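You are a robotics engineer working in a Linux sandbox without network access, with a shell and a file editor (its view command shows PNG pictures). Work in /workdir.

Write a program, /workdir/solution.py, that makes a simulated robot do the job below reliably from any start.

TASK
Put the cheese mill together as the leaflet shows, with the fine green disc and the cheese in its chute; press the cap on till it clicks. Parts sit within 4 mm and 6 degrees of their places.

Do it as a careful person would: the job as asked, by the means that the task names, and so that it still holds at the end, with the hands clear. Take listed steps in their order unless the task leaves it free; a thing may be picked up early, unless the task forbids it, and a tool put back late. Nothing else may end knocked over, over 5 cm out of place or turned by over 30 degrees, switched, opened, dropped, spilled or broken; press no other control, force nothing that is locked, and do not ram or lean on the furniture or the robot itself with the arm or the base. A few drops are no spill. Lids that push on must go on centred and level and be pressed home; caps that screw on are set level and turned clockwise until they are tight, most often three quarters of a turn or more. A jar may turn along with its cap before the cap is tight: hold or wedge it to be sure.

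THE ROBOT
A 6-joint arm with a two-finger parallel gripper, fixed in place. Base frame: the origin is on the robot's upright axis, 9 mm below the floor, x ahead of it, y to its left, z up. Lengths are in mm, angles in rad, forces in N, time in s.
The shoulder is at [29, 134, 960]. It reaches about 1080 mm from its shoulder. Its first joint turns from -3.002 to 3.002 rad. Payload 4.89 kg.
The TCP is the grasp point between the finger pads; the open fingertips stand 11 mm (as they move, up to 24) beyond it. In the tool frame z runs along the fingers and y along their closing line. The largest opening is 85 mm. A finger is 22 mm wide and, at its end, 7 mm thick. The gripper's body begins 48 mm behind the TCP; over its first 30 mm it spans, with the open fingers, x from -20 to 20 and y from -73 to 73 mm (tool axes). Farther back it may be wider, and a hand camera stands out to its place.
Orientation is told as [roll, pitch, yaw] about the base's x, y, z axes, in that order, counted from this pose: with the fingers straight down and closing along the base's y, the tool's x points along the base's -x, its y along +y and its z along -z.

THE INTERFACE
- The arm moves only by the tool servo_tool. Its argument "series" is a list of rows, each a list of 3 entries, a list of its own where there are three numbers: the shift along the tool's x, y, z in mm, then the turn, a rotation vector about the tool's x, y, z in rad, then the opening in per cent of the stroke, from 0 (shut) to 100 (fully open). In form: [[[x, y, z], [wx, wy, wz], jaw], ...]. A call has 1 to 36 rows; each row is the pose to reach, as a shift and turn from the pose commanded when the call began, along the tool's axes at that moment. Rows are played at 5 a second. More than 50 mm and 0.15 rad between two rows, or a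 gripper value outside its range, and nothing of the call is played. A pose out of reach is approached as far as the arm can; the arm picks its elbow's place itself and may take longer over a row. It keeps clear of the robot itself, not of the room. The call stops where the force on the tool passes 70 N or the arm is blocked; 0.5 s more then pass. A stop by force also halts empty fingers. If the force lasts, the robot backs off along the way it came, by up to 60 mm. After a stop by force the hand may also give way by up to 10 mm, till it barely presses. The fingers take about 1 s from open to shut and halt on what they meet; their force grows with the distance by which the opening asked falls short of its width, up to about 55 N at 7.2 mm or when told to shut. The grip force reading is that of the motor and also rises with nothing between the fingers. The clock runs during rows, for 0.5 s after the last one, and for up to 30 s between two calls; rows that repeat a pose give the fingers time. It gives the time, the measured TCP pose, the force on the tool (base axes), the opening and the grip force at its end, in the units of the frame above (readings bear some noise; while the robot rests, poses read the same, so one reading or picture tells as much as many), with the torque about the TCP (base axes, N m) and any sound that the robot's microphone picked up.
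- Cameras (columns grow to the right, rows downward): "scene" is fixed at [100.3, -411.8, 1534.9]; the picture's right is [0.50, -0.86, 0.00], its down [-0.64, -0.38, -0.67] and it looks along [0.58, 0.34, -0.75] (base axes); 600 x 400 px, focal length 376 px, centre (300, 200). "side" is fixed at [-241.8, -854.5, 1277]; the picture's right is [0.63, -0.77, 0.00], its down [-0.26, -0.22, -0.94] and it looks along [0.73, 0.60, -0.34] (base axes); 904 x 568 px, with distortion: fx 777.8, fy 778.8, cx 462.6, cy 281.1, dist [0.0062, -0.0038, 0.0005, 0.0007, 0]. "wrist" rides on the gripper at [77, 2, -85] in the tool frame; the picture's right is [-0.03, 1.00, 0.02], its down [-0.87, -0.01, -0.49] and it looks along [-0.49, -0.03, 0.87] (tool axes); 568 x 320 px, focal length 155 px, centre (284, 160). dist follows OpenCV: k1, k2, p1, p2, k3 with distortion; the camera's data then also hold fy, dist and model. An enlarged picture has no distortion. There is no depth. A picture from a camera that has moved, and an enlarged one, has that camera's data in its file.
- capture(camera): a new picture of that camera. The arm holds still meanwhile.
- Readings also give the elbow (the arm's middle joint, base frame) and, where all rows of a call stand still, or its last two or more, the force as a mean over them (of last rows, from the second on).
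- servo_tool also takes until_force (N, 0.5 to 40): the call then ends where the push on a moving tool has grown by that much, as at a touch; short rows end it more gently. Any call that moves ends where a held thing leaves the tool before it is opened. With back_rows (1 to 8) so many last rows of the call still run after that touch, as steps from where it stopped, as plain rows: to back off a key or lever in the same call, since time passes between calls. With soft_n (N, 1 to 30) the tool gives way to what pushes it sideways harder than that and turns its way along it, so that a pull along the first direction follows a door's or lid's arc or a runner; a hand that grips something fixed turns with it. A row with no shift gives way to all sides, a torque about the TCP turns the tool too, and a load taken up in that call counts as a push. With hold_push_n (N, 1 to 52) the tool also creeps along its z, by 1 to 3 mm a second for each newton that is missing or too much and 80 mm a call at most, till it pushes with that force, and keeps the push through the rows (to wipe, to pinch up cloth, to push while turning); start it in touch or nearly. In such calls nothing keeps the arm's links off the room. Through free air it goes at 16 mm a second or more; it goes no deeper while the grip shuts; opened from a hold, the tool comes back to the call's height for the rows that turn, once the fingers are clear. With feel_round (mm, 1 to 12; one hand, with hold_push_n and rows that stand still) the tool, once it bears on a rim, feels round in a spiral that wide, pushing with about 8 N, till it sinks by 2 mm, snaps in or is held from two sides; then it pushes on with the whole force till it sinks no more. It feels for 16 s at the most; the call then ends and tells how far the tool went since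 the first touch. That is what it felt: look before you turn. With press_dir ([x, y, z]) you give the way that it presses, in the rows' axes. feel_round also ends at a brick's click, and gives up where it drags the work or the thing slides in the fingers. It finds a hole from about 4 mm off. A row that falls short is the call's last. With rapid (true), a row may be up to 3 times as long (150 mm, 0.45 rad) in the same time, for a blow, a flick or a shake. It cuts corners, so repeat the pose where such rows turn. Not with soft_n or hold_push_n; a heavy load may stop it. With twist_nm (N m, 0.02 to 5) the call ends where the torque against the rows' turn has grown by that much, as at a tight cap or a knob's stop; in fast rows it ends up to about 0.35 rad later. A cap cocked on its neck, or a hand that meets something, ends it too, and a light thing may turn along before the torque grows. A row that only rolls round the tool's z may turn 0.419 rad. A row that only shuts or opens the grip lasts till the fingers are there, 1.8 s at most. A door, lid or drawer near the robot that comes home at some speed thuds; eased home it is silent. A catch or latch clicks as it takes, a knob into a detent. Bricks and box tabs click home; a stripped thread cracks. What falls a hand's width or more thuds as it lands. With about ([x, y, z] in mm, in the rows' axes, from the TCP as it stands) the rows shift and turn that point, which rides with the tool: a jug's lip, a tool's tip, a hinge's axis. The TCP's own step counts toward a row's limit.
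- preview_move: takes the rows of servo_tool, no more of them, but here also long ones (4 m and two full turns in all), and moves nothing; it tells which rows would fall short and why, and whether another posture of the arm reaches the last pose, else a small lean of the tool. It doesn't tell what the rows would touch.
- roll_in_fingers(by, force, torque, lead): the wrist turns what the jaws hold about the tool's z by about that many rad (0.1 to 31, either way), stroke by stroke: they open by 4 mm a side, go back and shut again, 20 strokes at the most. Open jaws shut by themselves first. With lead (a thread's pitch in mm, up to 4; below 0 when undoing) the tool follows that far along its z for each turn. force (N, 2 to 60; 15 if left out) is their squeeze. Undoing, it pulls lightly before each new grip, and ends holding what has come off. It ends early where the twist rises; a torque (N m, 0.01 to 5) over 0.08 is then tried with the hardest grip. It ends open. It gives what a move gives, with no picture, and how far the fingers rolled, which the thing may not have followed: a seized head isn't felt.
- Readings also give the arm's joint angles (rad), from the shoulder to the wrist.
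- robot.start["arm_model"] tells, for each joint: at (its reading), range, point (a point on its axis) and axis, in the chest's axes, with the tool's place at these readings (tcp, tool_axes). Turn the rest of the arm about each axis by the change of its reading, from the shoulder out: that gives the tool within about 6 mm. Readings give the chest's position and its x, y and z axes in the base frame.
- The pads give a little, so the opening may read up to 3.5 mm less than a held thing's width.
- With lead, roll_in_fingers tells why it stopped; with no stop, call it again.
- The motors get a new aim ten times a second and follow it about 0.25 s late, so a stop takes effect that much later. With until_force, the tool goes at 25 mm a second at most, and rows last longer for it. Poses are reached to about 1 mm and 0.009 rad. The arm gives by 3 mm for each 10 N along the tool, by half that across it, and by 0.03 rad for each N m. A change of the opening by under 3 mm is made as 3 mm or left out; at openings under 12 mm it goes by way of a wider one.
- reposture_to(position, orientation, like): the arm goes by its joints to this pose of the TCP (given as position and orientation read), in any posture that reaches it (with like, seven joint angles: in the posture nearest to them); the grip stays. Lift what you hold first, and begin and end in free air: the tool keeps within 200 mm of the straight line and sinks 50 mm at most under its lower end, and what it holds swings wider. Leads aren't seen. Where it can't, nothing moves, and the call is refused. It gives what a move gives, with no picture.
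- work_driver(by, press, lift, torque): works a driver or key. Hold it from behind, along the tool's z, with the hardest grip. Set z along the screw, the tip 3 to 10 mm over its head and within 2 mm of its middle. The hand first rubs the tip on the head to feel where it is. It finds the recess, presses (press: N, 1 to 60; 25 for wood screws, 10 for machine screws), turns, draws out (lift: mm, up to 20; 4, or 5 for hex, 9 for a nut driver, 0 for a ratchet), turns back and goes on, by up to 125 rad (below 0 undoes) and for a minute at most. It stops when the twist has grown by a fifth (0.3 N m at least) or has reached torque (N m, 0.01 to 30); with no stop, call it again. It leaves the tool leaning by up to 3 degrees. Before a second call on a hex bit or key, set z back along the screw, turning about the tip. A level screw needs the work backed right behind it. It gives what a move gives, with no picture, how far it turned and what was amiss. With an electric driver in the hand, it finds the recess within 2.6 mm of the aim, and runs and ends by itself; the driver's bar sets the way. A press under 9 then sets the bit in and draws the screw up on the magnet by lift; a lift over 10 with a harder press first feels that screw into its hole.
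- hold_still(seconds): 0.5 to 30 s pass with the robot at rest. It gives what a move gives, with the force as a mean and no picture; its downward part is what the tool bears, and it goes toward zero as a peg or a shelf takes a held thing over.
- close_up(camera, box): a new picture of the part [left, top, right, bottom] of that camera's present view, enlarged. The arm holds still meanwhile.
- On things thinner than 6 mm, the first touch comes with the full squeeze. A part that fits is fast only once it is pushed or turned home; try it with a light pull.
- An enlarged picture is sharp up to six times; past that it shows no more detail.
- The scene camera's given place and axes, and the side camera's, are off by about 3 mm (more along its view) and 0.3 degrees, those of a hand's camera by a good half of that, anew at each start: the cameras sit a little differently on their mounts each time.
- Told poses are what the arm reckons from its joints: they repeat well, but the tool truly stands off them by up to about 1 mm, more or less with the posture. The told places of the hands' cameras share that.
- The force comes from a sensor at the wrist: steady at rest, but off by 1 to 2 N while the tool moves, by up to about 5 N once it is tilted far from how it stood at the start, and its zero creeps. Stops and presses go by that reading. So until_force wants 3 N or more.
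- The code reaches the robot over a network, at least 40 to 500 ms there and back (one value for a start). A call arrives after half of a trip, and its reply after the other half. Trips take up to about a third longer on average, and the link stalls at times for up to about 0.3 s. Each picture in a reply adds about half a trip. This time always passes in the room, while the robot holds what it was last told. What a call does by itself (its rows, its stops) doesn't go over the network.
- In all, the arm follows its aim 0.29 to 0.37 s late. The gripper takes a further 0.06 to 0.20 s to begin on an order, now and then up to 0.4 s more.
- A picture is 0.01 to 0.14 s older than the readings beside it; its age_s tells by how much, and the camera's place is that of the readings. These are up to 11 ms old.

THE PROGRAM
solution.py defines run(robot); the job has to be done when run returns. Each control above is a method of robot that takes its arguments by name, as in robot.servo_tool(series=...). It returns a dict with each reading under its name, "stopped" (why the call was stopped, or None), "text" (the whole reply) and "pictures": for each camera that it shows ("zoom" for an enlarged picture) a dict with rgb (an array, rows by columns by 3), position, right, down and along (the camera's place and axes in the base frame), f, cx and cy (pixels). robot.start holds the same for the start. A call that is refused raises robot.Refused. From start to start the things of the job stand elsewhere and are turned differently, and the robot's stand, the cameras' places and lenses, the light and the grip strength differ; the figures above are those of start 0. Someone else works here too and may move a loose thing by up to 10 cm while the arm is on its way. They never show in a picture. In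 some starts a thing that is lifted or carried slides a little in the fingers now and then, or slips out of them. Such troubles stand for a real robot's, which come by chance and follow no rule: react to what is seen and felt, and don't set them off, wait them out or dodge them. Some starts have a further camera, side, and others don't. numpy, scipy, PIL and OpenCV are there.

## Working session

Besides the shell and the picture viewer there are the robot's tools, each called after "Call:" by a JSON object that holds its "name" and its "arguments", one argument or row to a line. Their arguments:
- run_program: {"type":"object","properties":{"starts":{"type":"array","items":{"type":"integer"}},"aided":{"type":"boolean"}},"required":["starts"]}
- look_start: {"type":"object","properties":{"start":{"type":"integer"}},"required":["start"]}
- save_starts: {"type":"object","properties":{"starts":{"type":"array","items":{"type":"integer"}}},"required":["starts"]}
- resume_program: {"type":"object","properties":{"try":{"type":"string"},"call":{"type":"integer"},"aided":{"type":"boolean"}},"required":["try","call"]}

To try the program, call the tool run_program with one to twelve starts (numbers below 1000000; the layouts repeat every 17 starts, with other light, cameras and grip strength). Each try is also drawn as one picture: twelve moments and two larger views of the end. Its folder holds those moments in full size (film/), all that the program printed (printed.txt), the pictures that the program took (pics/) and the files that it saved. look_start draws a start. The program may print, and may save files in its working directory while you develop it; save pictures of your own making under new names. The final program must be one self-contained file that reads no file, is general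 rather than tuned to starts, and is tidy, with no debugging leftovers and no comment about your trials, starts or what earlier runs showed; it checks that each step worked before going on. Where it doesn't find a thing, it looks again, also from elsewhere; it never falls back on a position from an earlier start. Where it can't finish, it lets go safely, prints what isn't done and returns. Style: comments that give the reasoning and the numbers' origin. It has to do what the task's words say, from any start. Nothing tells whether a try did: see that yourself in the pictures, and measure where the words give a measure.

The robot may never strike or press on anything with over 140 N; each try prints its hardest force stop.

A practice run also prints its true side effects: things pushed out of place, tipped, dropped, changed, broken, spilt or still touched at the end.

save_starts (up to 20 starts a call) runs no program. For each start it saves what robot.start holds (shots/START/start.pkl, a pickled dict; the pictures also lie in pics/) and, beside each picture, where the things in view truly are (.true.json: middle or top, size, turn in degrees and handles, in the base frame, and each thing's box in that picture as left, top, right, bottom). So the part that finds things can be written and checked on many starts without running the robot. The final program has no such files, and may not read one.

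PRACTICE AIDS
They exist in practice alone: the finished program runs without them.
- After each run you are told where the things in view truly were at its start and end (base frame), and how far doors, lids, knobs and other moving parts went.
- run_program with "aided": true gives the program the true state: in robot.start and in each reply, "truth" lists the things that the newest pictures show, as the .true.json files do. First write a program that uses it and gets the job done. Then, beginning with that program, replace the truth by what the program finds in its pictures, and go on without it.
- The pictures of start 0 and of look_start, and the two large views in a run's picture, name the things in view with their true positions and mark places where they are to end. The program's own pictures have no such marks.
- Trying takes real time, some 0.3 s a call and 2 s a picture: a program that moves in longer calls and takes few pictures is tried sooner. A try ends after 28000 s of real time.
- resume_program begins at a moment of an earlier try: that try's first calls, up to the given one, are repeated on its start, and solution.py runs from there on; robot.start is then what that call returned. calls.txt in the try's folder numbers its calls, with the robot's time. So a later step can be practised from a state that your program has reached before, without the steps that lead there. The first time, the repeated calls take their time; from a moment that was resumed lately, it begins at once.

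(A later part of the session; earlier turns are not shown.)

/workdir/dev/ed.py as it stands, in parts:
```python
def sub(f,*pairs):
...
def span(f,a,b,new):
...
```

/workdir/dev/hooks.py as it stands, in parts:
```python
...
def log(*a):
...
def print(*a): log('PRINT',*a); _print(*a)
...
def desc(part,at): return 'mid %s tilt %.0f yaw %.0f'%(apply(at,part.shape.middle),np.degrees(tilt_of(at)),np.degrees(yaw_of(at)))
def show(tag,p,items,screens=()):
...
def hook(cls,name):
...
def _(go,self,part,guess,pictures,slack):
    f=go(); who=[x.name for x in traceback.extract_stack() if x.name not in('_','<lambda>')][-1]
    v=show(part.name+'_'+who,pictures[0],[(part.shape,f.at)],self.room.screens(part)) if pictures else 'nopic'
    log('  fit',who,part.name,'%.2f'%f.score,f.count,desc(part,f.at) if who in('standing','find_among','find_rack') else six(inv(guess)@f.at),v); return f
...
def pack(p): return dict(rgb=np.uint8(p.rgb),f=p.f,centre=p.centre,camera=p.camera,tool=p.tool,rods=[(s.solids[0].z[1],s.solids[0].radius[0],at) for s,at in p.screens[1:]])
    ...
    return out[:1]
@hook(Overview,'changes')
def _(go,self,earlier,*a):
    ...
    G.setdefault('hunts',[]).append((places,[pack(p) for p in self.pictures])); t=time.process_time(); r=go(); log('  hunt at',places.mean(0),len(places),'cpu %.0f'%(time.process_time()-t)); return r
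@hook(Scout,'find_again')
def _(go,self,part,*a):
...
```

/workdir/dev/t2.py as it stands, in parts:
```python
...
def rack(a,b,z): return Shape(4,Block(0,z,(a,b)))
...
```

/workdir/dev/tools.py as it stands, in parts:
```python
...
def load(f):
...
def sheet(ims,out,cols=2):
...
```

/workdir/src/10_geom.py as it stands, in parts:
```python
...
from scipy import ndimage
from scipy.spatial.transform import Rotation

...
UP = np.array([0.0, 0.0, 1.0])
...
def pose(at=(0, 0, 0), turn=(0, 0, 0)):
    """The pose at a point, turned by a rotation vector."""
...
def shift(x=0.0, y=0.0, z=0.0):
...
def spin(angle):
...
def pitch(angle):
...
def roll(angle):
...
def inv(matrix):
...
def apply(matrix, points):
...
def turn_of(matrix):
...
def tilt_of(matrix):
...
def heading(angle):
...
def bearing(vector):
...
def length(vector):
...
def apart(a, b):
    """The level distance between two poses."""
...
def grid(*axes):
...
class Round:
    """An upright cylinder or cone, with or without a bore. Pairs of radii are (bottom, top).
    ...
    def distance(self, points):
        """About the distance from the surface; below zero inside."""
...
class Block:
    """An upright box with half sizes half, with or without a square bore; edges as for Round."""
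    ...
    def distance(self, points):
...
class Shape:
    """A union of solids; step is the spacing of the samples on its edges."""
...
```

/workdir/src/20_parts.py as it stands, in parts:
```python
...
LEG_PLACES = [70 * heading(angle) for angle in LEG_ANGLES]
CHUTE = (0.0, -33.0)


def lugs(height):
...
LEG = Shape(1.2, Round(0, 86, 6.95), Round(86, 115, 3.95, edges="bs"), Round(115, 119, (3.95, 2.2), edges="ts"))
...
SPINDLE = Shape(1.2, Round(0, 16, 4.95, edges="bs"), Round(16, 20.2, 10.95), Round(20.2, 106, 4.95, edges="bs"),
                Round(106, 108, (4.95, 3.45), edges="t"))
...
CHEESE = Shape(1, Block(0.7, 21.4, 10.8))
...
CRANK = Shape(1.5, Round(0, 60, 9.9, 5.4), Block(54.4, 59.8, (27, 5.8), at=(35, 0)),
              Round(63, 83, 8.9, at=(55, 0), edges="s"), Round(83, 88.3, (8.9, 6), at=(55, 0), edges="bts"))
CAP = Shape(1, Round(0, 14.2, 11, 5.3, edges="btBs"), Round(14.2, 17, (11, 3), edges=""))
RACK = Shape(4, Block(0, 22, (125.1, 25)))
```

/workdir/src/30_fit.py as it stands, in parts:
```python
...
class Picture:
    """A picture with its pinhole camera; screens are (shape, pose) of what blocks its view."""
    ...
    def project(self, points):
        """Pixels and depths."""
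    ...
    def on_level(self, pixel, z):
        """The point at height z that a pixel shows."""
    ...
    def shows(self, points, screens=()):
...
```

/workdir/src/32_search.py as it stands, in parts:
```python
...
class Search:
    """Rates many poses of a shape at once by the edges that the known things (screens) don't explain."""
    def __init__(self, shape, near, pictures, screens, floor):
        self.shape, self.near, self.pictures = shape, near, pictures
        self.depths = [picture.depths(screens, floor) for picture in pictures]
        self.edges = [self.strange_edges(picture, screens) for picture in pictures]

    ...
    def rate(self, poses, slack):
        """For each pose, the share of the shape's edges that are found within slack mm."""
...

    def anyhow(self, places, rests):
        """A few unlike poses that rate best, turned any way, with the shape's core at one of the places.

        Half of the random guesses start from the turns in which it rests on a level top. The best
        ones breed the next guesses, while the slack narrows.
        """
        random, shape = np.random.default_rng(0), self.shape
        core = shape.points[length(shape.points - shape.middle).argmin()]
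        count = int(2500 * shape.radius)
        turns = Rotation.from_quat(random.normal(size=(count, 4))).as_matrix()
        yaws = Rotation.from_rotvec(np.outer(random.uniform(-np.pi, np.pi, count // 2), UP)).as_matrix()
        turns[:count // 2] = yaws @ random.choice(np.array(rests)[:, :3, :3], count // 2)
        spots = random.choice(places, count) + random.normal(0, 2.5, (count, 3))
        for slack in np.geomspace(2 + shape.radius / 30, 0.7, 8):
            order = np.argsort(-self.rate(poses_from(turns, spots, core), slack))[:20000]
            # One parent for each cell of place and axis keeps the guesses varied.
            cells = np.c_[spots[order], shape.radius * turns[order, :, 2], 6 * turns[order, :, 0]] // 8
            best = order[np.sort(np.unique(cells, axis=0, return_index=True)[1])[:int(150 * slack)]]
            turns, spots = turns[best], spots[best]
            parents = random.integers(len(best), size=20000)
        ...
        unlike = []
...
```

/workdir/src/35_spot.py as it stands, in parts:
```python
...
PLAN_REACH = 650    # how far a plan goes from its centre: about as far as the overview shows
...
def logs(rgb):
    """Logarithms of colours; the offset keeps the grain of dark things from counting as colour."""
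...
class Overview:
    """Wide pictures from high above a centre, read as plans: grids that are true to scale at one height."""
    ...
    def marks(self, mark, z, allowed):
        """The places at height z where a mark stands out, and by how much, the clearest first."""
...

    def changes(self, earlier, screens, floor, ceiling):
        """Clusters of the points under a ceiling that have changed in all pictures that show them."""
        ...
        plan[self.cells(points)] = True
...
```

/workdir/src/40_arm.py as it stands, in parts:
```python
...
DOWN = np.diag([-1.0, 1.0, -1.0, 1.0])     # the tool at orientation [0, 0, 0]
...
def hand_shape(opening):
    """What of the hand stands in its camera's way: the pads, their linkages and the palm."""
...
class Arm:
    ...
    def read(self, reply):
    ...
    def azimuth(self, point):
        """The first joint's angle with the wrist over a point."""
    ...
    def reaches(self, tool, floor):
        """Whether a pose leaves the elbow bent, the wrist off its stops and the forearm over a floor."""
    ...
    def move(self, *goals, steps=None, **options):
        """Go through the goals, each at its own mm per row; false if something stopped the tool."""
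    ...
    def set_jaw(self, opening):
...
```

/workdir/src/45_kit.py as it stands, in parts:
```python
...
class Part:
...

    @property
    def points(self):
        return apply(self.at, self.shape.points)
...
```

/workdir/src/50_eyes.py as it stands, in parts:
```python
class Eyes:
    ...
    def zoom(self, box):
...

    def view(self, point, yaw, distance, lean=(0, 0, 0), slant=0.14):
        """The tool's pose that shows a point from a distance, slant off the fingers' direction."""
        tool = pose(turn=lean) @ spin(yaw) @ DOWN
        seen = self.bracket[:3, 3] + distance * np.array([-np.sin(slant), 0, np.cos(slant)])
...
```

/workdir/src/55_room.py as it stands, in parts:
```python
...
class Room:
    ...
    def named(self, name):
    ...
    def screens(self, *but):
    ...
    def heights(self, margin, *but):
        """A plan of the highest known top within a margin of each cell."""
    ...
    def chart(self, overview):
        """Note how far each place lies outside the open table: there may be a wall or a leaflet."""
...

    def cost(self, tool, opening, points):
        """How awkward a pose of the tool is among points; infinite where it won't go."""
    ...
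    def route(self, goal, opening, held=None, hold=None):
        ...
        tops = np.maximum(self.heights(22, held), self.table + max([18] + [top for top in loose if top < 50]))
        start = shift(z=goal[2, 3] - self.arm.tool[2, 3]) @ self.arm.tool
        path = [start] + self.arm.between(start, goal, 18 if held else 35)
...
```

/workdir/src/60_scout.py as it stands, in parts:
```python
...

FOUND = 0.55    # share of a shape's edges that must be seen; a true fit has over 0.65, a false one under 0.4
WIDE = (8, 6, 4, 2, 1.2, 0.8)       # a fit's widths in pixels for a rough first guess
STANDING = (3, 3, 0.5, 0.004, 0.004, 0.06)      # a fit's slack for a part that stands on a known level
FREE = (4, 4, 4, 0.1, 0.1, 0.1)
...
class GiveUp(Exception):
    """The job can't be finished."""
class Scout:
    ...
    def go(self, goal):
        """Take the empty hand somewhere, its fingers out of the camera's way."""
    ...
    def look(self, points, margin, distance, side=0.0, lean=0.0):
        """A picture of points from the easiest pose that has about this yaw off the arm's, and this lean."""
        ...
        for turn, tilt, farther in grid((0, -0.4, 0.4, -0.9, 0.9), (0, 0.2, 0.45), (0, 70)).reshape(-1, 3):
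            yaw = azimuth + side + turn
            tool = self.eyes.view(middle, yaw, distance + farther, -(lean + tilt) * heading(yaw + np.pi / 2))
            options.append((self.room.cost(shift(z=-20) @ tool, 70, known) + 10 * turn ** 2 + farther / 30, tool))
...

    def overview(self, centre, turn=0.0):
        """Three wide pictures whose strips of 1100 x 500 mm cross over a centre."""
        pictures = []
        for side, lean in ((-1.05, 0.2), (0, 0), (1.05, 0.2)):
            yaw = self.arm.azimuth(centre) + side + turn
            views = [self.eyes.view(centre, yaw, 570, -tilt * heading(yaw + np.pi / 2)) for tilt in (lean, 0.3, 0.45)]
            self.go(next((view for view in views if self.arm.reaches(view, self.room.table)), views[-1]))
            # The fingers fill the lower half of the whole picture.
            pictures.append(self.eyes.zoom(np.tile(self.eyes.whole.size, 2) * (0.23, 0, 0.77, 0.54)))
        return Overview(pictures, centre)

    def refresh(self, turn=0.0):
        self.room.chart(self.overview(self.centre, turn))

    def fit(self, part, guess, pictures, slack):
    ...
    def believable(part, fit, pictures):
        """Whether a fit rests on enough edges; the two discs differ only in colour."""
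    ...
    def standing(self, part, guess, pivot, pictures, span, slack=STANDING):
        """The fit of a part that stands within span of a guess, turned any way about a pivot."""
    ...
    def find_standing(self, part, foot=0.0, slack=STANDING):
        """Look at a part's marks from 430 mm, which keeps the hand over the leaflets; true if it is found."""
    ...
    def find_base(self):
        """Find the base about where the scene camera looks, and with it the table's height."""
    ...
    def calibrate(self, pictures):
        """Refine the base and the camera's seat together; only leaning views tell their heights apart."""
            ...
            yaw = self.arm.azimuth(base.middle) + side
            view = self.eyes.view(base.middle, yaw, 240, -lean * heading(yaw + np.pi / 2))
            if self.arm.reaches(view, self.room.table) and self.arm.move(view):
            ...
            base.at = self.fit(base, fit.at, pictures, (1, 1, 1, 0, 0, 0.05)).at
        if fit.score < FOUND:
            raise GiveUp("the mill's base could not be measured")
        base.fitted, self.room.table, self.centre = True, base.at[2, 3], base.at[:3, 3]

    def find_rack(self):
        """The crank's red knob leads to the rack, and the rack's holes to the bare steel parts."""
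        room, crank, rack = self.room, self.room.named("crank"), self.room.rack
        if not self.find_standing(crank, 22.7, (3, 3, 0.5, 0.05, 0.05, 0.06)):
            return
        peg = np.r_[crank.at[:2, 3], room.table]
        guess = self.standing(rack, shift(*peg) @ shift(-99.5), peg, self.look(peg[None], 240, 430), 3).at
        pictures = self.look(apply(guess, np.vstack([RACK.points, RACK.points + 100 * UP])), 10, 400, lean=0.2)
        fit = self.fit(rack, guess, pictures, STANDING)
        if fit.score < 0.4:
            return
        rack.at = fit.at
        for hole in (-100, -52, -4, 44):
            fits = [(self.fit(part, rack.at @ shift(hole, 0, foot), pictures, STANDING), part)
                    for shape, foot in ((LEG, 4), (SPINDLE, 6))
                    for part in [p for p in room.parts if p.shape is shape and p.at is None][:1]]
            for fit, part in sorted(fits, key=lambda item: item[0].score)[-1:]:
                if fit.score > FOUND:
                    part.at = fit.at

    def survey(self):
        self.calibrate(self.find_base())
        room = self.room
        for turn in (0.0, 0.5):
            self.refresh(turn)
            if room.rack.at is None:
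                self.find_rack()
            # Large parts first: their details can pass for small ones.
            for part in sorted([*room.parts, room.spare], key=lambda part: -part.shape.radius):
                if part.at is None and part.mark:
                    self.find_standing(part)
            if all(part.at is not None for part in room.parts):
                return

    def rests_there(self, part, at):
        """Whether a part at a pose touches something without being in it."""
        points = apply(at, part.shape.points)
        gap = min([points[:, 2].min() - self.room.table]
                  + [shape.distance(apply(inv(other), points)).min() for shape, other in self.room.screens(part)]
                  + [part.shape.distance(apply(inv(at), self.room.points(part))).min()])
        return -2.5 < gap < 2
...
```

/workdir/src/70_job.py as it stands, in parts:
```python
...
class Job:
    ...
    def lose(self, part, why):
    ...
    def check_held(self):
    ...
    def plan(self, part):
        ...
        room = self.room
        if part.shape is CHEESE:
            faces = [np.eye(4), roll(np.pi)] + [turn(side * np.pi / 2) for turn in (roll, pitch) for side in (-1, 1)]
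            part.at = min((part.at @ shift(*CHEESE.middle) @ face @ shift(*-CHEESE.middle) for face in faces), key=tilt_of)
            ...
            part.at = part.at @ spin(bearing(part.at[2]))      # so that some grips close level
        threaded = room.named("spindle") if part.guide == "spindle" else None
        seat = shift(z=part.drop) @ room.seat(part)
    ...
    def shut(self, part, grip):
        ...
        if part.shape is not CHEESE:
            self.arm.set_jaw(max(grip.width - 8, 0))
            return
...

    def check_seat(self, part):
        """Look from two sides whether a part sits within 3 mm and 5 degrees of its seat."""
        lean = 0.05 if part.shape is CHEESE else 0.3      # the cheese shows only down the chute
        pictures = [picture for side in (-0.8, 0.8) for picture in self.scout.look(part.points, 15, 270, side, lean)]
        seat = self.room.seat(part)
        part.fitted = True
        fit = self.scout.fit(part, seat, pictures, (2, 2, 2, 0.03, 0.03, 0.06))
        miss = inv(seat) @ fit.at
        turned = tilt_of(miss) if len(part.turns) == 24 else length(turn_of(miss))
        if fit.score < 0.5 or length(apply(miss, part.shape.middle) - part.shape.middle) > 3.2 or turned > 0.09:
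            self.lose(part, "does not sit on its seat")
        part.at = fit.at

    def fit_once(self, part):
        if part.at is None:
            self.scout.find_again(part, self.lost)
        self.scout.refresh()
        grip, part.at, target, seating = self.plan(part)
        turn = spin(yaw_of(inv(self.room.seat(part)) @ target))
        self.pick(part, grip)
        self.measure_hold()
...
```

View /tmp/m.png

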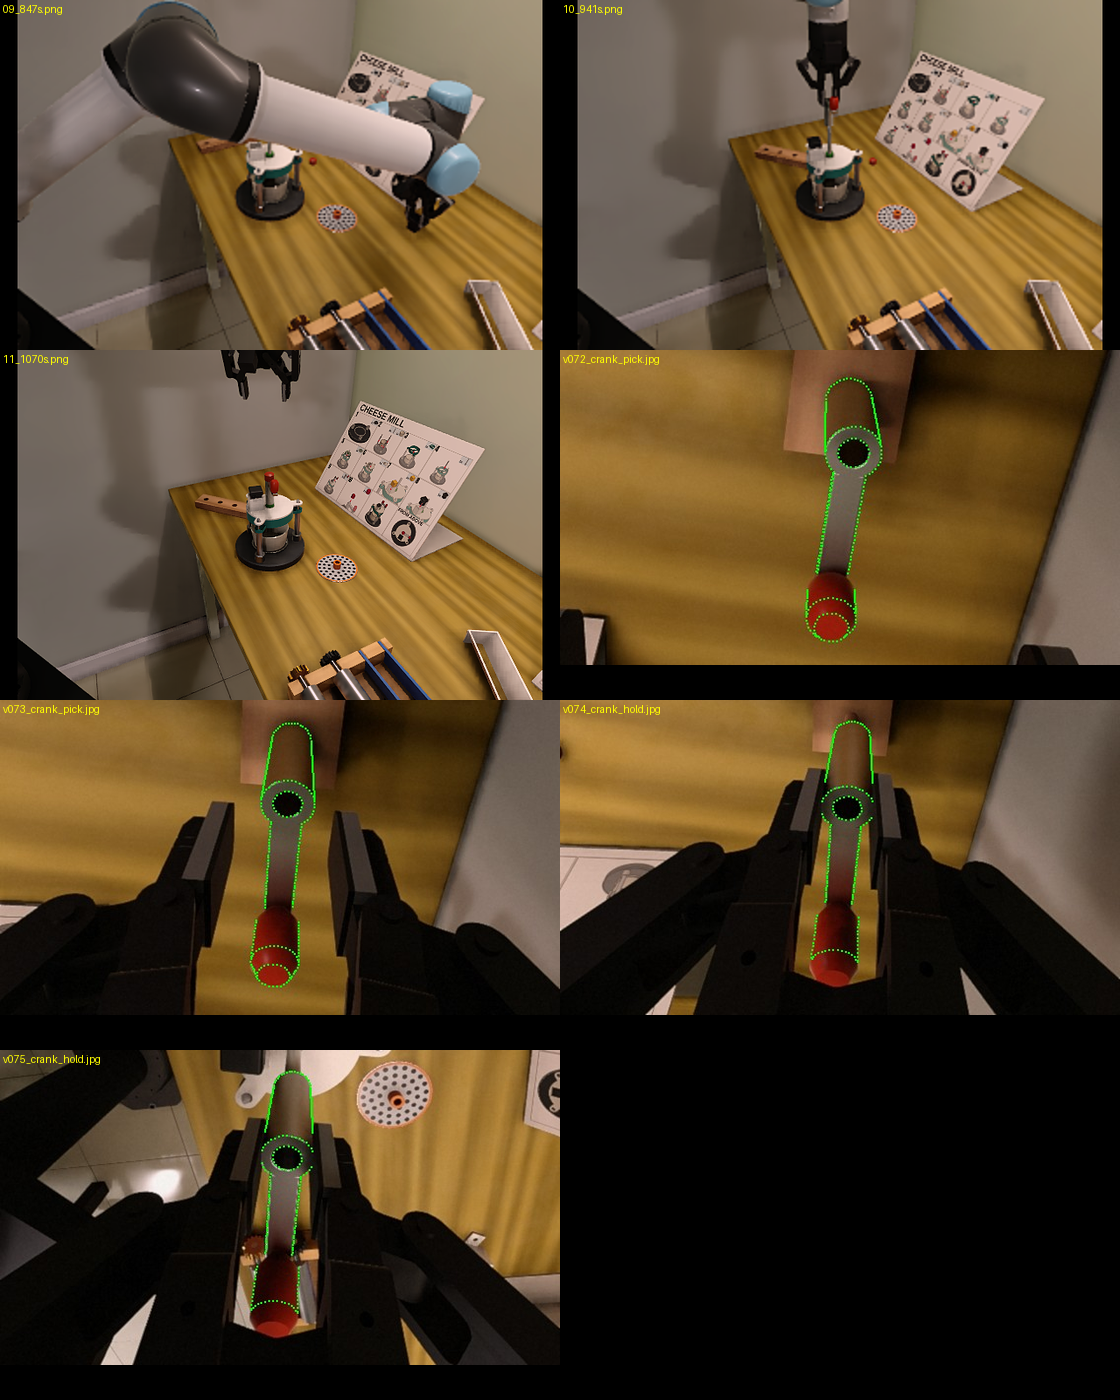

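```bash
cd /workdir && cat >> dev/tools.py <<'E'
def unp(r):
    t=r['camera']; p=Picture(dict(rgb=r['rgb'],f=r['f'],cx=r['centre'][0]+.5,cy=r['centre'][1]+.5,position=t[:3,3],right=t[:3,0],down=t[:3,1],along=t[:3,2])); p.tool=r['tool']
    p.screens=[(hand_shape(r.get('opening',70)),p.tool)]+[(Shape(5,Round(0,l,rad)),at) for l,rad,at in r['rods']]; return p
def room_of(c):
    r=Room(None); r.table=c['table']; r.rack.at=c['rack']; r.spare.at=c['spare']
    for i,(p,a) in enumerate(zip(r.parts,c['ats'])): p.at=a; p.fitted=c['fitted'][i] if 'fitted' in c else i==0
    return r
E
cat > /tmp/a.py <<'E'
exec(open('/workdir/dev/tools.py').read())
c=pickle.load(open(sorted(glob.glob('runs/011_start7/case*.pkl'))[1],'rb')); r=room_of(c)
ims=[]
for o,n in zip(c['ov'][0],c['ov'][1]):
    old,new=unp(o),unp(n); floor=r.table
    print((inv(old.camera)@new.camera)[:3,3],turn_of(inv(old.camera)@new.camera))
    corners = np.float32([new.size * corner for corner in np.ndindex(2, 2)])
    there = np.float32(old.project(np.array([new.on_level(corner, floor) for corner in corners]))[0])
    was = logs(cv2.warpPerspective(old.smooth, cv2.getPerspectiveTransform(there, corners),new.size.tolist(), borderMode=cv2.BORDER_REPLICATE))
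    now = logs(new.smooth) - np.median(logs(new.smooth) - was, (0, 1))
    ims+=[np.uint8(new.rgb),np.uint8(np.clip(128+600*(now-was),0,255))]
sheet(ims,'/tmp/m.png')
for s in range(17):
    T={}
    for f in glob.glob(f'shots/{s}/**/*.true.json',recursive=True):
        d=json.load(open(f)); d=d['things'] if isinstance(d,dict) else d
        for t in d: T[t['name']]=t
    b=np.array(T['cheese mill base']['centre'])
    print(s,b[:2],{k.split()[-1]:int(length((np.array(t['centre'])-b)[:2])) for k,t in T.items() if 'centre' in t and k.split()[-1] in('crank','cap','cube','pusher','disc','cup','roller')})
E
python3 /tmp/a.py
```

```text
[ 1.989 -0.55   1.028] [-0.    -0.009 -0.005]
[ 0.708  0.317 -0.468] [ 0.001 -0.003  0.004]
[-1.553 -2.032  0.877] [-0.006  0.001 -0.006]
0 [ 682. -121.] {'cup': 190, 'disc': 303, 'cube': 307, 'pusher': 217, 'crank': 333, 'cap': 355}
1 [ 624. -304.] {'cup': 246, 'disc': 202, 'cube': 310, 'pusher': 181, 'crank': 365, 'cap': 345}
2 [ 602. -359.] {'cup': 171, 'disc': 292, 'cube': 255, 'pusher': 152, 'crank': 387, 'cap': 213, 'roller': 489}
3 [ 662. -141.] {'cup': 150, 'disc': 278, 'cube': 124, 'pusher': 327, 'crank': 355, 'cap': 199}
4 [678.  17.] {'cup': 160, 'disc': 276, 'cube': 295, 'pusher': 170, 'crank': 356, 'cap': 156}
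5 [ 594. -183.] {'cup': 173, 'disc': 274, 'cube': 147, 'pusher': 230, 'crank': 413, 'cap': 298, 'roller': 458}
6 [ 469. -322.] {'cup': 156, 'disc': 285, 'cube': 143, 'pusher': 146, 'crank': 348, 'cap': 305}
7 [ 485. -345.] {'cup': 221, 'disc': 301, 'cube': 319, 'pusher': 160, 'crank': 338, 'cap': 159}
8 [ 470. -387.] {'cup': 162, 'disc': 279, 'cube': 364, 'pusher': 147, 'crank': 351, 'cap': 173, 'roller': 455}
9 [ 581. -531.] {'cup': 206, 'disc': 346, 'cube': 278, 'pusher': 329, 'crank': 360, 'cap': 264}
10 [ 585. -119.] {'cup': 160, 'disc': 222, 'cube': 305, 'pusher': 150, 'crank': 354, 'cap': 148}
11 [625.  72.] {'cup': 151, 'disc': 269, 'cube': 331, 'pusher': 253, 'crank': 354, 'cap': 170}
12 [ 489. -378.] {'cup': 164, 'disc': 280, 'cube': 132, 'pusher': 147, 'crank': 355, 'cap': 286}
13 [ 545. -108.] {'cup': 190, 'disc': 271, 'cube': 384, 'pusher': 176, 'crank': 362, 'cap': 331}
14 [ 550. -258.] {'cup': 171, 'disc': 219, 'cube': 140, 'pusher': 306, 'crank': 430, 'cap': 196}
15 [ 607. -168.] {'cup': 179, 'disc': 306, 'cube': 132, 'pusher': 314, 'crank': 360, 'cap': 248, 'roller': 547}
16 [ 641. -138.] {'cup': 208, 'disc': 296, 'cube': 199, 'pusher': 185, 'crank': 329, 'cap': 285, 'roller': 556}
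```

View /tmp/m.png

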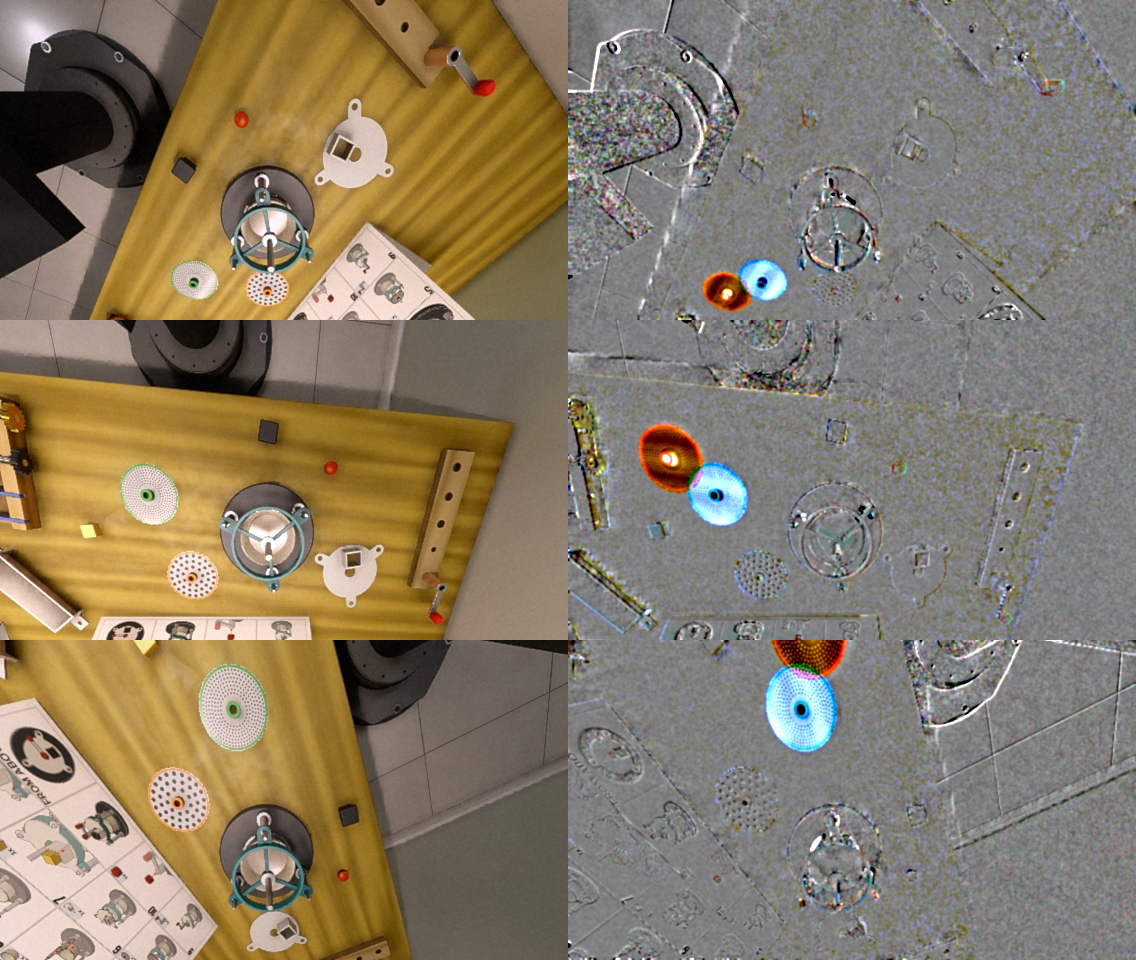

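```bash
cd /workdir && grep -h "find_rack rack\|standing crank" runs/01[01]_start[013678]/log.txt | cut -c1-100; grep -h "find_rack" runs/011_start[07]/log.txt | cut -c1-100; python3 - <<'E'
import json,glob,collections
S=collections.defaultdict(set)
for f in glob.glob('/workdir/shots/*/**/*.true.json',recursive=True):
    d=json.load(open(f)); d=d['things'] if isinstance(d,dict) else d
    for t in d: S[t['name']].add(tuple(t.get('size',())))
for k,v in S.items(): print(k,sorted(v)[:4],len(v))
E
```

```text
  74 #33 fit standing crank 0.81 339 mid [ 974.9 -203.8 809. ] tilt 3 yaw -47 v004
  81 #37 fit find_rack rack 0.75 210 mid [ 887.7 -109.3 753.6] tilt 0 yaw -47 v006
  67 #33 fit standing crank 0.83 256 mid [ 807.1 -233.3 815.9] tilt 3 yaw -53 v004
  72 #37 fit find_rack rack 0.79 210 mid [ 729.9 -129.2 760.6] tilt 0 yaw -54 v006
  66 #33 fit standing crank 0.81 334 mid [943. 85.7 815. ] tilt 4 yaw -46 v004
  71 #37 fit find_rack rack 0.86 209 mid [853. 178.2 759.5] tilt 0 yaw -46 v006
  73 #33 fit standing crank 0.84 334 mid [965.8 44.3 814.8] tilt 3 yaw -31 v004
  80 #37 fit find_rack rack 0.78 211 mid [855.2 110. 759.2] tilt 0 yaw -31 v006
  69 #33 fit standing crank 0.86 253 mid [ 813.4 -262.6 804. ] tilt 3 yaw -60 v004
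  75 #37 fit find_rack rack 0.84 210 mid [ 749.8 -150.4 748.7] tilt 0 yaw -60 v006
  67 #34 fit standing crank 0.81 331 mid [ 820.3 -406.5 813.9] tilt 3 yaw -68 v004
  72 #38 fit find_rack rack 0.74 209 mid [ 771.5 -287.3 758.5] tilt 0 yaw -68 v006
  71 #37 fit find_rack rack 0.86 209 mid [853. 178.2 759.5] tilt 0 yaw -46 v006
  71 #37 fit find_rack leg 0.70 219 mid [783. 249.5 811.9] tilt 0 yaw -46 v007
  71 #37 fit find_rack spindle 0.46 258 mid [783.9 251.9 808.4] tilt 0 yaw -46 v008
  71 #37 fit find_rack leg 0.83 218 mid [816.6 215.1 811.9] tilt 0 yaw -46 v009
  71 #37 fit find_rack spindle 0.62 258 mid [817.6 218. 808.4] tilt 0 yaw -45 v010
  71 #37 fit find_rack leg 0.84 219 mid [850.4 180.8 812. ] tilt 0 yaw -46 v011
  71 #37 fit find_rack spindle 0.61 258 mid [852.2 182.8 808.5] tilt 0 yaw -45 v012
  71 #37 fit find_rack spindle 0.89 259 mid [884.5 146.5 808.4] tilt 0 yaw -46 v013
  75 #37 fit find_rack rack 0.84 210 mid [ 749.8 -150.4 748.7] tilt 0 yaw -60 v006
  75 #37 fit find_rack leg 0.73 208 mid [699.9 -63.7 801.2] tilt 0 yaw -60 v007
  75 #37 fit find_rack spindle 0.62 254 mid [701.4 -61.1 797.8] tilt 0 yaw -60 v008
  75 #37 fit find_rack leg 0.77 218 mid [ 724. -105.5 801.2] tilt 0 yaw -60 v009
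  75 #37 fit find_rack spindle 0.62 258 mid [ 726.5 -103.7 797.7] tilt 0 yaw -60 v010
  75 #37 fit find_rack leg 0.83 218 mid [ 748.1 -147. 801.2] tilt 0 yaw -60 v011
  75 #37 fit find_rack spindle 0.64 259 mid [ 749.9 -149.2 797.8] tilt 0 yaw -60 v012
  75 #37 fit find_rack spindle 0.86 260 mid [ 772.4 -189.1 797.6] tilt 0 yaw -60 v013
cheese mill base [(176.0, 176.0, 38.0)] 1
mill leg [(14.0, 14.0, 119.0)] 1
catch cup [(94.0, 92.0, 48.0)] 1
mill housing [(139.0, 136.0, 22.0)] 1
mill spindle [(22.0, 22.0, 108.0)] 1
fine shredding disc [(100.0, 100.0, 18.0)] 1
mill lid [(140.0, 136.0, 36.0)] 1
cheese cube [(22.0, 22.0, 22.0)] 1
cheese pusher [(30.0, 30.0, 36.0)] 1
mill crank [(74.0, 20.0, 88.0)] 1
spindle cap [(22.0, 22.0, 17.0)] 1
parts block [(250.0, 50.0, 52.0)] 1
idler roller [(32.0, 32.0, 202.0), (32.0, 32.0, 205.0), (34.0, 34.0, 213.0), (34.0, 34.0, 215.0)] 5
scraper strip [(184.0, 5.0, 28.0), (187.0, 5.0, 29.0), (195.0, 5.0, 30.0), (199.0, 5.0, 30.0)] 4
drive roller [(32.0, 32.0, 219.0), (34.0, 34.0, 231.0), (34.0, 34.0, 233.0), (34.0, 34.0, 236.0)] 4
roller rest [(198.0, 200.0, 39.0)] 1
coarse shredding disc [(100.0, 100.0, 18.0)] 1
cheese mill leaflet [(396.0, 182.0, 250.0), (399.0, 183.0, 252.0), (415.0, 191.0, 262.0)] 3
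```

```bash
cd /workdir && cat > /tmp/e.py <<'E'
exec(open('/workdir/dev/ed.py').read())
sub('src/20_parts.py','RACK = Shape(4, Block(0, 22, (125.1, 25)))','RACK = Shape(4, Block(0, 22, (125.1, 25)), Round(22, 52, 4.4, at=(PEG, 0), edges=""))',
 'CHUTE = (0.0, -33.0)\n','CHUTE = (0.0, -33.0)\nHOLES, PEG = (-100, -52, -4, 44), 99.5      # along the rack, in which the steel parts stand\n')
sub('src/10_geom.py','from scipy.spatial.transform','from scipy.spatial import ConvexHull\nfrom scipy.spatial.transform')
span('src/35_spot.py','    def changes(',None,'''
class Changes:
    """What differs between two overviews that were taken from the same poses."""

    def __init__(self, earlier, later, screens, floor):
        self.later, self.floor, self.views = later, floor, []
        for old, new in zip(earlier.pictures, later.pictures):
            corners = np.float32([new.size * corner for corner in np.ndindex(2, 2)])
            there = np.float32(old.project(np.array([new.on_level(corner, floor) for corner in corners]))[0])
            was = cv2.warpPerspective(old.smooth, cv2.getPerspectiveTransform(there, corners),
                                      new.size.tolist(), borderMode=cv2.BORDER_REPLICATE)
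            # With this offset, the grain is about 0.02 in dark and bright places alike.
            was, now = np.log(was + 70), np.log(new.smooth + 70)
            now -= np.median(now - was, (0, 1))
            # The arm comes back to within a pixel, so any colour from the neighbouring pixels passes.
            near = np.ones((3, 3))
            step = np.maximum(now - cv2.dilate(was, near), cv2.erode(was, near) - now).max(2)
            clear = np.clip(cv2.blur(np.maximum(step, 0), (3, 3)) / 0.04 - 0.5, 0, 1)
            depths = ndimage.minimum_filter(new.depths(screens, floor - 30), 2)
            self.views.append((new, cv2.dilate(clear, np.ones((5, 5))), depths))

    def at(self, points):
        """For each point, how clearly it has changed (0 to 1) and in how many pictures it shows."""
        total, shown = np.zeros((2, len(points)))
        for picture, clear, depths in self.views:
            pixels, depth = picture.project(points)
            seen = (pixels > 3).all(1) & (pixels < picture.size - 4).all(1)
            u, v = (pixels.T * seen + 0.5).astype(int)
            seen &= depth < depths[u >> 2, v >> 2] + 3
            total, shown = total + seen * clear[v, u], shown + seen
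        return total / np.maximum(shown, 1), shown

    def clusters(self, ceiling):
        """The changed points under a ceiling, which is a plan, grouped by nearness."""
        points = np.vstack([self.later.places(z)[::2, ::2][ceiling[::2, ::2] > z]
                            for z in np.arange(self.floor + 3, ceiling.max(), 6)])
        points = points[self.at(points)[0] > 0.6]
        plan, cells = np.zeros(ceiling.shape, bool), self.later.cells(points)
        plan[cells] = True
        labels = ndimage.label(ndimage.binary_dilation(plan, iterations=3))[0][cells]
        return [points[labels == label] for label in np.flatnonzero(np.bincount(labels) > 20)]


''')
sub('src/32_search.py','def anyhow(self, places, rests):','def anyhow(self, places, rests, tops):',
 '''ones breed the next guesses, while the slack narrows.
''','''ones breed the next guesses, while the slack narrows. All have their lowest point between the
        floor and what tops tells for their place.
''',
 '''        count = int(2500''','''        hull = np.float32(shape.points[ConvexHull(shape.points).vertices] - core)
        count = int(2500''',
 '''0.7, 8):
''','''0.7, 8):
            lowest = (np.float32(turns[:, 2]) @ hull.T).min(1)
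            spots[:, 2] = np.clip(spots[:, 2], self.floor - lowest, tops(spots) - lowest)
''','self.shape, self.near, self.pictures = shape, near, pictures','self.shape, self.near, self.pictures, self.floor = shape, near, pictures, floor')

sub('src/45_kit.py','''    @property
    def points(self):''','''    def note(self, at):
        """Note a pose, or the handiest of those that look the same."""
        if self.shape is CHEESE:
            faces = [roll(k * np.pi / 2) for k in range(4)] + [pitch(np.pi / 2), pitch(-np.pi / 2)]
            at = min((at @ shift(*CHEESE.middle) @ face @ shift(*-CHEESE.middle) for face in faces), key=tilt_of)
        if len(self.turns) == 24 and tilt_of(at) > 0.1:
            at = at @ spin(bearing(at[2]))      # so that some grips close level
        self.at = at

    @property
    def points(self):''')
sub('src/55_room.py','''    def cost(self, tool''','''    def seated(self, part, at):
        """Whether a pose is within the task's 4 mm and 6 degrees of the part's seat."""
        miss, middle = inv(self.seat(part)) @ at, part.shape.middle
        turned = length(turn_of(miss)) if len(part.turns) == 1 else tilt_of(miss)
        return length(apply(miss, middle) - middle) < 4 and turned < np.radians(6)

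    def rests(self, part, at):
        """Whether a part at a pose touches something without being in it."""
        points = apply(at, part.shape.points)
        gaps = [shape.distance(apply(inv(other), points)).min() for shape, other in self.screens(part)]
        gaps += [points[:, 2].min() - self.table, part.shape.distance(apply(inv(at), self.points(part))).min()]
        return -2.5 < min(gaps) < 2 or self.seated(part, at)

    def cost(self, tool''',
 '''        start = shift(z=goal''','''        # Beyond the open table, something may rise as steeply as the leaflet, which is 260 mm tall.
        tops = np.maximum(tops, self.table + np.minimum(1.5 * self.outside, 280))
        start = shift(z=goal''')

sub('src/60_scout.py',"FOUND = 0.55    # share of a shape's edges that must be seen; a true fit has over 0.65, a false one under 0.4",
'''# Shares of a shape's edges that a fit finds. A true one has 0.7 to 0.95; where the part is gone, about
# 0.2 are left; a search through clutter comes up to 0.6.
STILL_THERE, FOUND = 0.5, 0.65''')
span('src/60_scout.py','    def overview(','    def refresh(','''    def overview(self, centre, turn=0.0):
        """Four wide pictures whose strips of 1250 x 550 mm cross over a centre."""
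        arm, pictures = self.arm, []
        for side, lean in ((-1.18, 0.2), (-0.39, 0), (0.39, 0), (1.18, 0.2)):
            yaw = arm.azimuth(centre) + side + turn
            views = [self.eyes.view(centre, yaw, 570, tilt) for tilt in (lean, 0.3, 0.45)]
            view = next((view for view in views if arm.reaches(view, self.room.table)), views[-1])
            self.go(view)
            arm.move(view)      # a second, short move ends nearer to the pose, so that overviews compare well
            # The fingers fill the lower part of the whole picture.
            pictures.append(self.eyes.zoom(np.tile(self.eyes.whole.size, 2) * (0.2, 0, 0.8, 0.6)))
        return Overview(pictures, centre)

''')
sub('src/50_eyes.py','lean=(0, 0, 0), slant=0.14','lean, slant=0.14','tool = pose(turn=lean) @ spin(yaw) @ DOWN','tool = spin(yaw) @ pitch(-lean) @ DOWN')
sub('src/60_scout.py','distance + farther, -(lean + tilt) * heading(yaw + np.pi / 2))','distance + farther, lean + tilt)','240, -lean * heading(yaw + np.pi / 2))','240, lean)',
 '''    def refresh(self, turn=0.0):
        self.room.chart(self.overview(self.centre, turn))''','''    def refresh(self, aside=0.0):
        """Chart the table anew, from over the mill or from that far to its left."""
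        centre = self.centre + aside * heading(self.arm.azimuth(self.centre) + np.pi / 2)
        self.room.chart(self.overview(centre))''',', turn=0.0):\n        """Four',"):\n        \"\"\"Four",' + side + turn\n            views',' + side\n            views')
span('src/60_scout.py','    def find_rack(',None,'''    def find_rack(self):
        """The crank's red knob leads to the rack, and the rack's holes to the bare steel parts."""
        room, crank, rack = self.room, self.room.named("crank"), self.room.rack
        steel = [part for part in room.parts if part.shape in (LEG, SPINDLE) and not part.fitted]
        for thing in (rack, crank, *steel):
            thing.at = None
        if not self.find_standing(crank, 22.7, (3, 3, 0.5, 0.05, 0.05, 0.06)):
            return
        peg = np.r_[crank.at[:2, 3], room.table]
        guess = self.standing(rack, shift(*peg) @ shift(-PEG), peg, self.look(peg[None], 240, 430), 3).at
        for side in (0, -1.2, 1.2):
            pictures = self.look(apply(guess, [*RACK.points, *RACK.points + 80 * UP]), 10, 400, side, 0.2)
            fit = self.fit(rack, guess, pictures, STANDING)
            if fit.score < STILL_THERE:
                continue
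            rack.at = fit.at
            for hole in (rack.at @ shift(x) for x in HOLES):
                missing = {part.shape: part for part in reversed(steel) if part.at is None}.values()
                if missing and all(part.at is None or apart(part.at, hole) > 10 for part in steel):
                    fits = {part: self.fit(part, hole @ shift(z=22 - part.entry), pictures, STANDING)
                            for part in missing}
                    part = max(fits, key=lambda part: fits[part].score)
                    part.at = fits[part].at if fits[part].score > FOUND else None
            if all(part.at is not None for part in steel):
                return

    def survey(self):
        """Find the base, then the other parts; what is missing is looked for from further places."""
        self.calibrate(self.find_base())
        room = self.room
        for aside in (0, 220, -220):
            self.refresh(aside)
            if any(part.at is None for part in room.parts if not part.mark):
                self.find_rack()
            # Large parts first: their details can pass for small ones.
            for part in sorted([*room.parts, room.spare], key=lambda part: -part.shape.radius):
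                if part.at is None and part.mark and part.shape is not CRANK:
                    self.find_standing(part)
            if all(part.at is not None for part in room.parts):
                return

    def find_among(self, part, places):
        """Look from three sides for a part that lies anyhow with its core at one of the places.

        It gives the fits that are believable and in which the part rests on something.
        """
        room, margin = self.room, 10 + part.shape.radius / 2
        pictures = [picture for side in (-1.9, 0, 1.9) for picture in self.look(places, margin, 330, side, 0.2)]
        if len(pictures) < 2:
            return []
        search = Search(part.shape, places.mean(0), pictures, room.screens(part), room.table)
        tops = room.heights(part.shape.radius, part)
        guesses = search.anyhow(places, part.rests + [roll(np.pi)], lambda at: tops[room.overview.cells(at)])
        fits = [self.fit(part, guess, pictures, FREE) for guess in guesses]
        return [fit for fit in fits if self.believable(part, fit, pictures) and room.rests(part, fit.at)]

    def leads(self, part, lost):
        """Sets of places where a part may be that was last known at the pose lost, the likeliest first."""
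        room, earlier = self.room, self.room.overview
        cube = grid(*[np.linspace(-0.6, 0.6, 7)] * 3).reshape(-1, 3) * max(part.shape.radius, 30)
        self.refresh()
        if lost is not None:
            last = apply(lost, part.shape.middle)
            changes = Changes(earlier, room.overview, room.screens(part), room.table)
            clusters = changes.clusters((room.heights(30, part) + part.shape.radius) * (room.outside < 30))
            clusters.sort(key=lambda places: (length((places - last)[:, :2]).min() + 100) / min(len(places), 200))
            yield from [*clusters[:2], last + cube, *clusters[2:5]]
        for aside in (0, 220, -220) if part.mark else ():
            if aside:
                self.refresh(aside)
            yield from (place + cube for place in self.marks(part, 0)[:3])

    def find_again(self, part, lost):
        """Follow the leads till a fit is beyond doubt; else take the best."""
        def merit(fit):
            return (fit.score - 0.4) * np.sqrt(fit.count)

        fits = []
        for places in self.leads(part, lost):
            fits = sorted(fits + self.find_among(part, places), key=merit)
            if fits and fits[-1].score > 0.75 and fits[-1].count > 150:
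                break
        if not fits:
            raise GiveUp(f"the {part.name} was not found")
        part.note(fits[-1].at)


''')
sub('src/60_scout.py','''        if fit.score < FOUND:
            raise GiveUp("the mill's base could''','''        if fit.score < STILL_THERE:
            raise GiveUp("the mill's base could''')
span('src/70_job.py','        if part.shape is CHEESE:\n            faces','        threaded =','')
sub('src/70_job.py','FOUND','STILL_THERE','self.arm.set_jaw(max(grip.width - 8, 0))','self.arm.set_jaw(0)')
span('src/70_job.py','    def check_seat(','        grip, part.at, target','''    def check_seat(self, part):
        """Look from two sides whether a part sits on its seat."""
        lean = 0.05 if part.shape is CHEESE else 0.3      # the cheese shows only down the chute
        seat = self.room.seat(part)
        points = np.vstack([part.points, apply(seat, part.shape.points)])
        pictures = [picture for side in (-0.8, 0.8) for picture in self.scout.look(points, 15, 270, side, lean)]
        part.fitted = True
        fit = self.scout.fit(part, seat, pictures, (2, 2, 2, 0.03, 0.03, 0.06))
        if fit.score < STILL_THERE or not self.room.seated(part, fit.at):
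            self.lose(part, "does not sit on its seat")
        part.at = fit.at

    def fit_once(self, part):
        if part.at is None:
            self.scout.find_again(part, self.lost)
            part.fitted = self.room.seated(part, part.at)
            if part.fitted:
                return
        self.scout.refresh()
''')
span('dev/hooks.py',"@hook(Overview,'changes')","@hook(Scout,'find_again')",'''@hook(Changes,'__init__')
def _(go,self,earlier,later,*a):
    go(); G['ch']=self; G['ov']=([pack(p) for p in earlier.pictures],[pack(p) for p in later.pictures],later.corner+PLAN_REACH)
@hook(Changes,'clusters')
def _(go,self,*a):
    r=go(); log('  changes',*['%d@%s'%(len(c),c.mean(0).round()) for c in r][:8]); return r
@hook(Search,'anyhow')
def _(go,self,places,*a):
    G.setdefault('hunts',[]).append((places,[pack(p) for p in self.pictures])); G['search']=self; t=time.process_time(); r=go(); G['cpu']=time.process_time()-t; return r
@hook(Scout,'find_among')
def _(go,self,part,places):
    G['fits']=[]; r=go(); log('  hunt at',places.mean(0),len(places),'cpu %.0f'%G.get('cpu',0),['%.2f'%f.score for f in G['fits']])
    for f in sorted(r,key=lambda f:-(f.score-.4)*f.count**.5)[:2]:
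        log('     ','%.2f'%f.score,f.count,desc(part,f.at),'rate %.2f'%G['search'].rate(f.at[None],.7)[0],'chg %.2f'%G['ch'].at(apply(f.at,part.shape.points))[0].mean() if 'ch' in G else '',show(part.name+'_hunt',G['search'].pictures[1],[(part.shape,f.at)],self.room.screens(part)))
    return r
''')
sub('dev/hooks.py',"    v=show(part.name+'_'+who","    if who=='find_among': G['fits'].append(f); return f\n    v=show(part.name+'_'+who")
open('/workdir/dev/drop.py','w').write('''
import os
RND=np.random.default_rng(int.from_bytes(os.urandom(4),'big'))
DROP={'leg':.25,'cup':.5,'housing':.5,'spindle':.5,'green disc':.5,'lid':.6,'cheese':.8,'pusher':.8,'crank':.8,'cap':.9}
@hook(Job,'travel')
def _(go,self,target):
    p=self.held
    if not hasattr(p,'tried'):
        p.tried=True
        if RND.random()<DROP[p.name]:
            route=self.room.route(target@inv(self.hold),self.grip.width,self.held,self.hold); k=RND.integers(1,len(route)+1)
            self.arm.move(*route[:k],steps=[22]*200)
            log('DROP',p.name,k,len(route),desc(p,self.arm.tool@self.hold))
            self.arm.set_jaw(self.grip.opening); self.arm.reply['stopped']='left the tool'; self.check_held()
    return go()
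''')
E
python3 /tmp/e.py && dev/build.sh dev/hooks.py dev/drop.py && grep -n "left the tool" -B2 -A2 runs/011_start7/calls.txt | cut -c1-250
```

```text
(no output)
```

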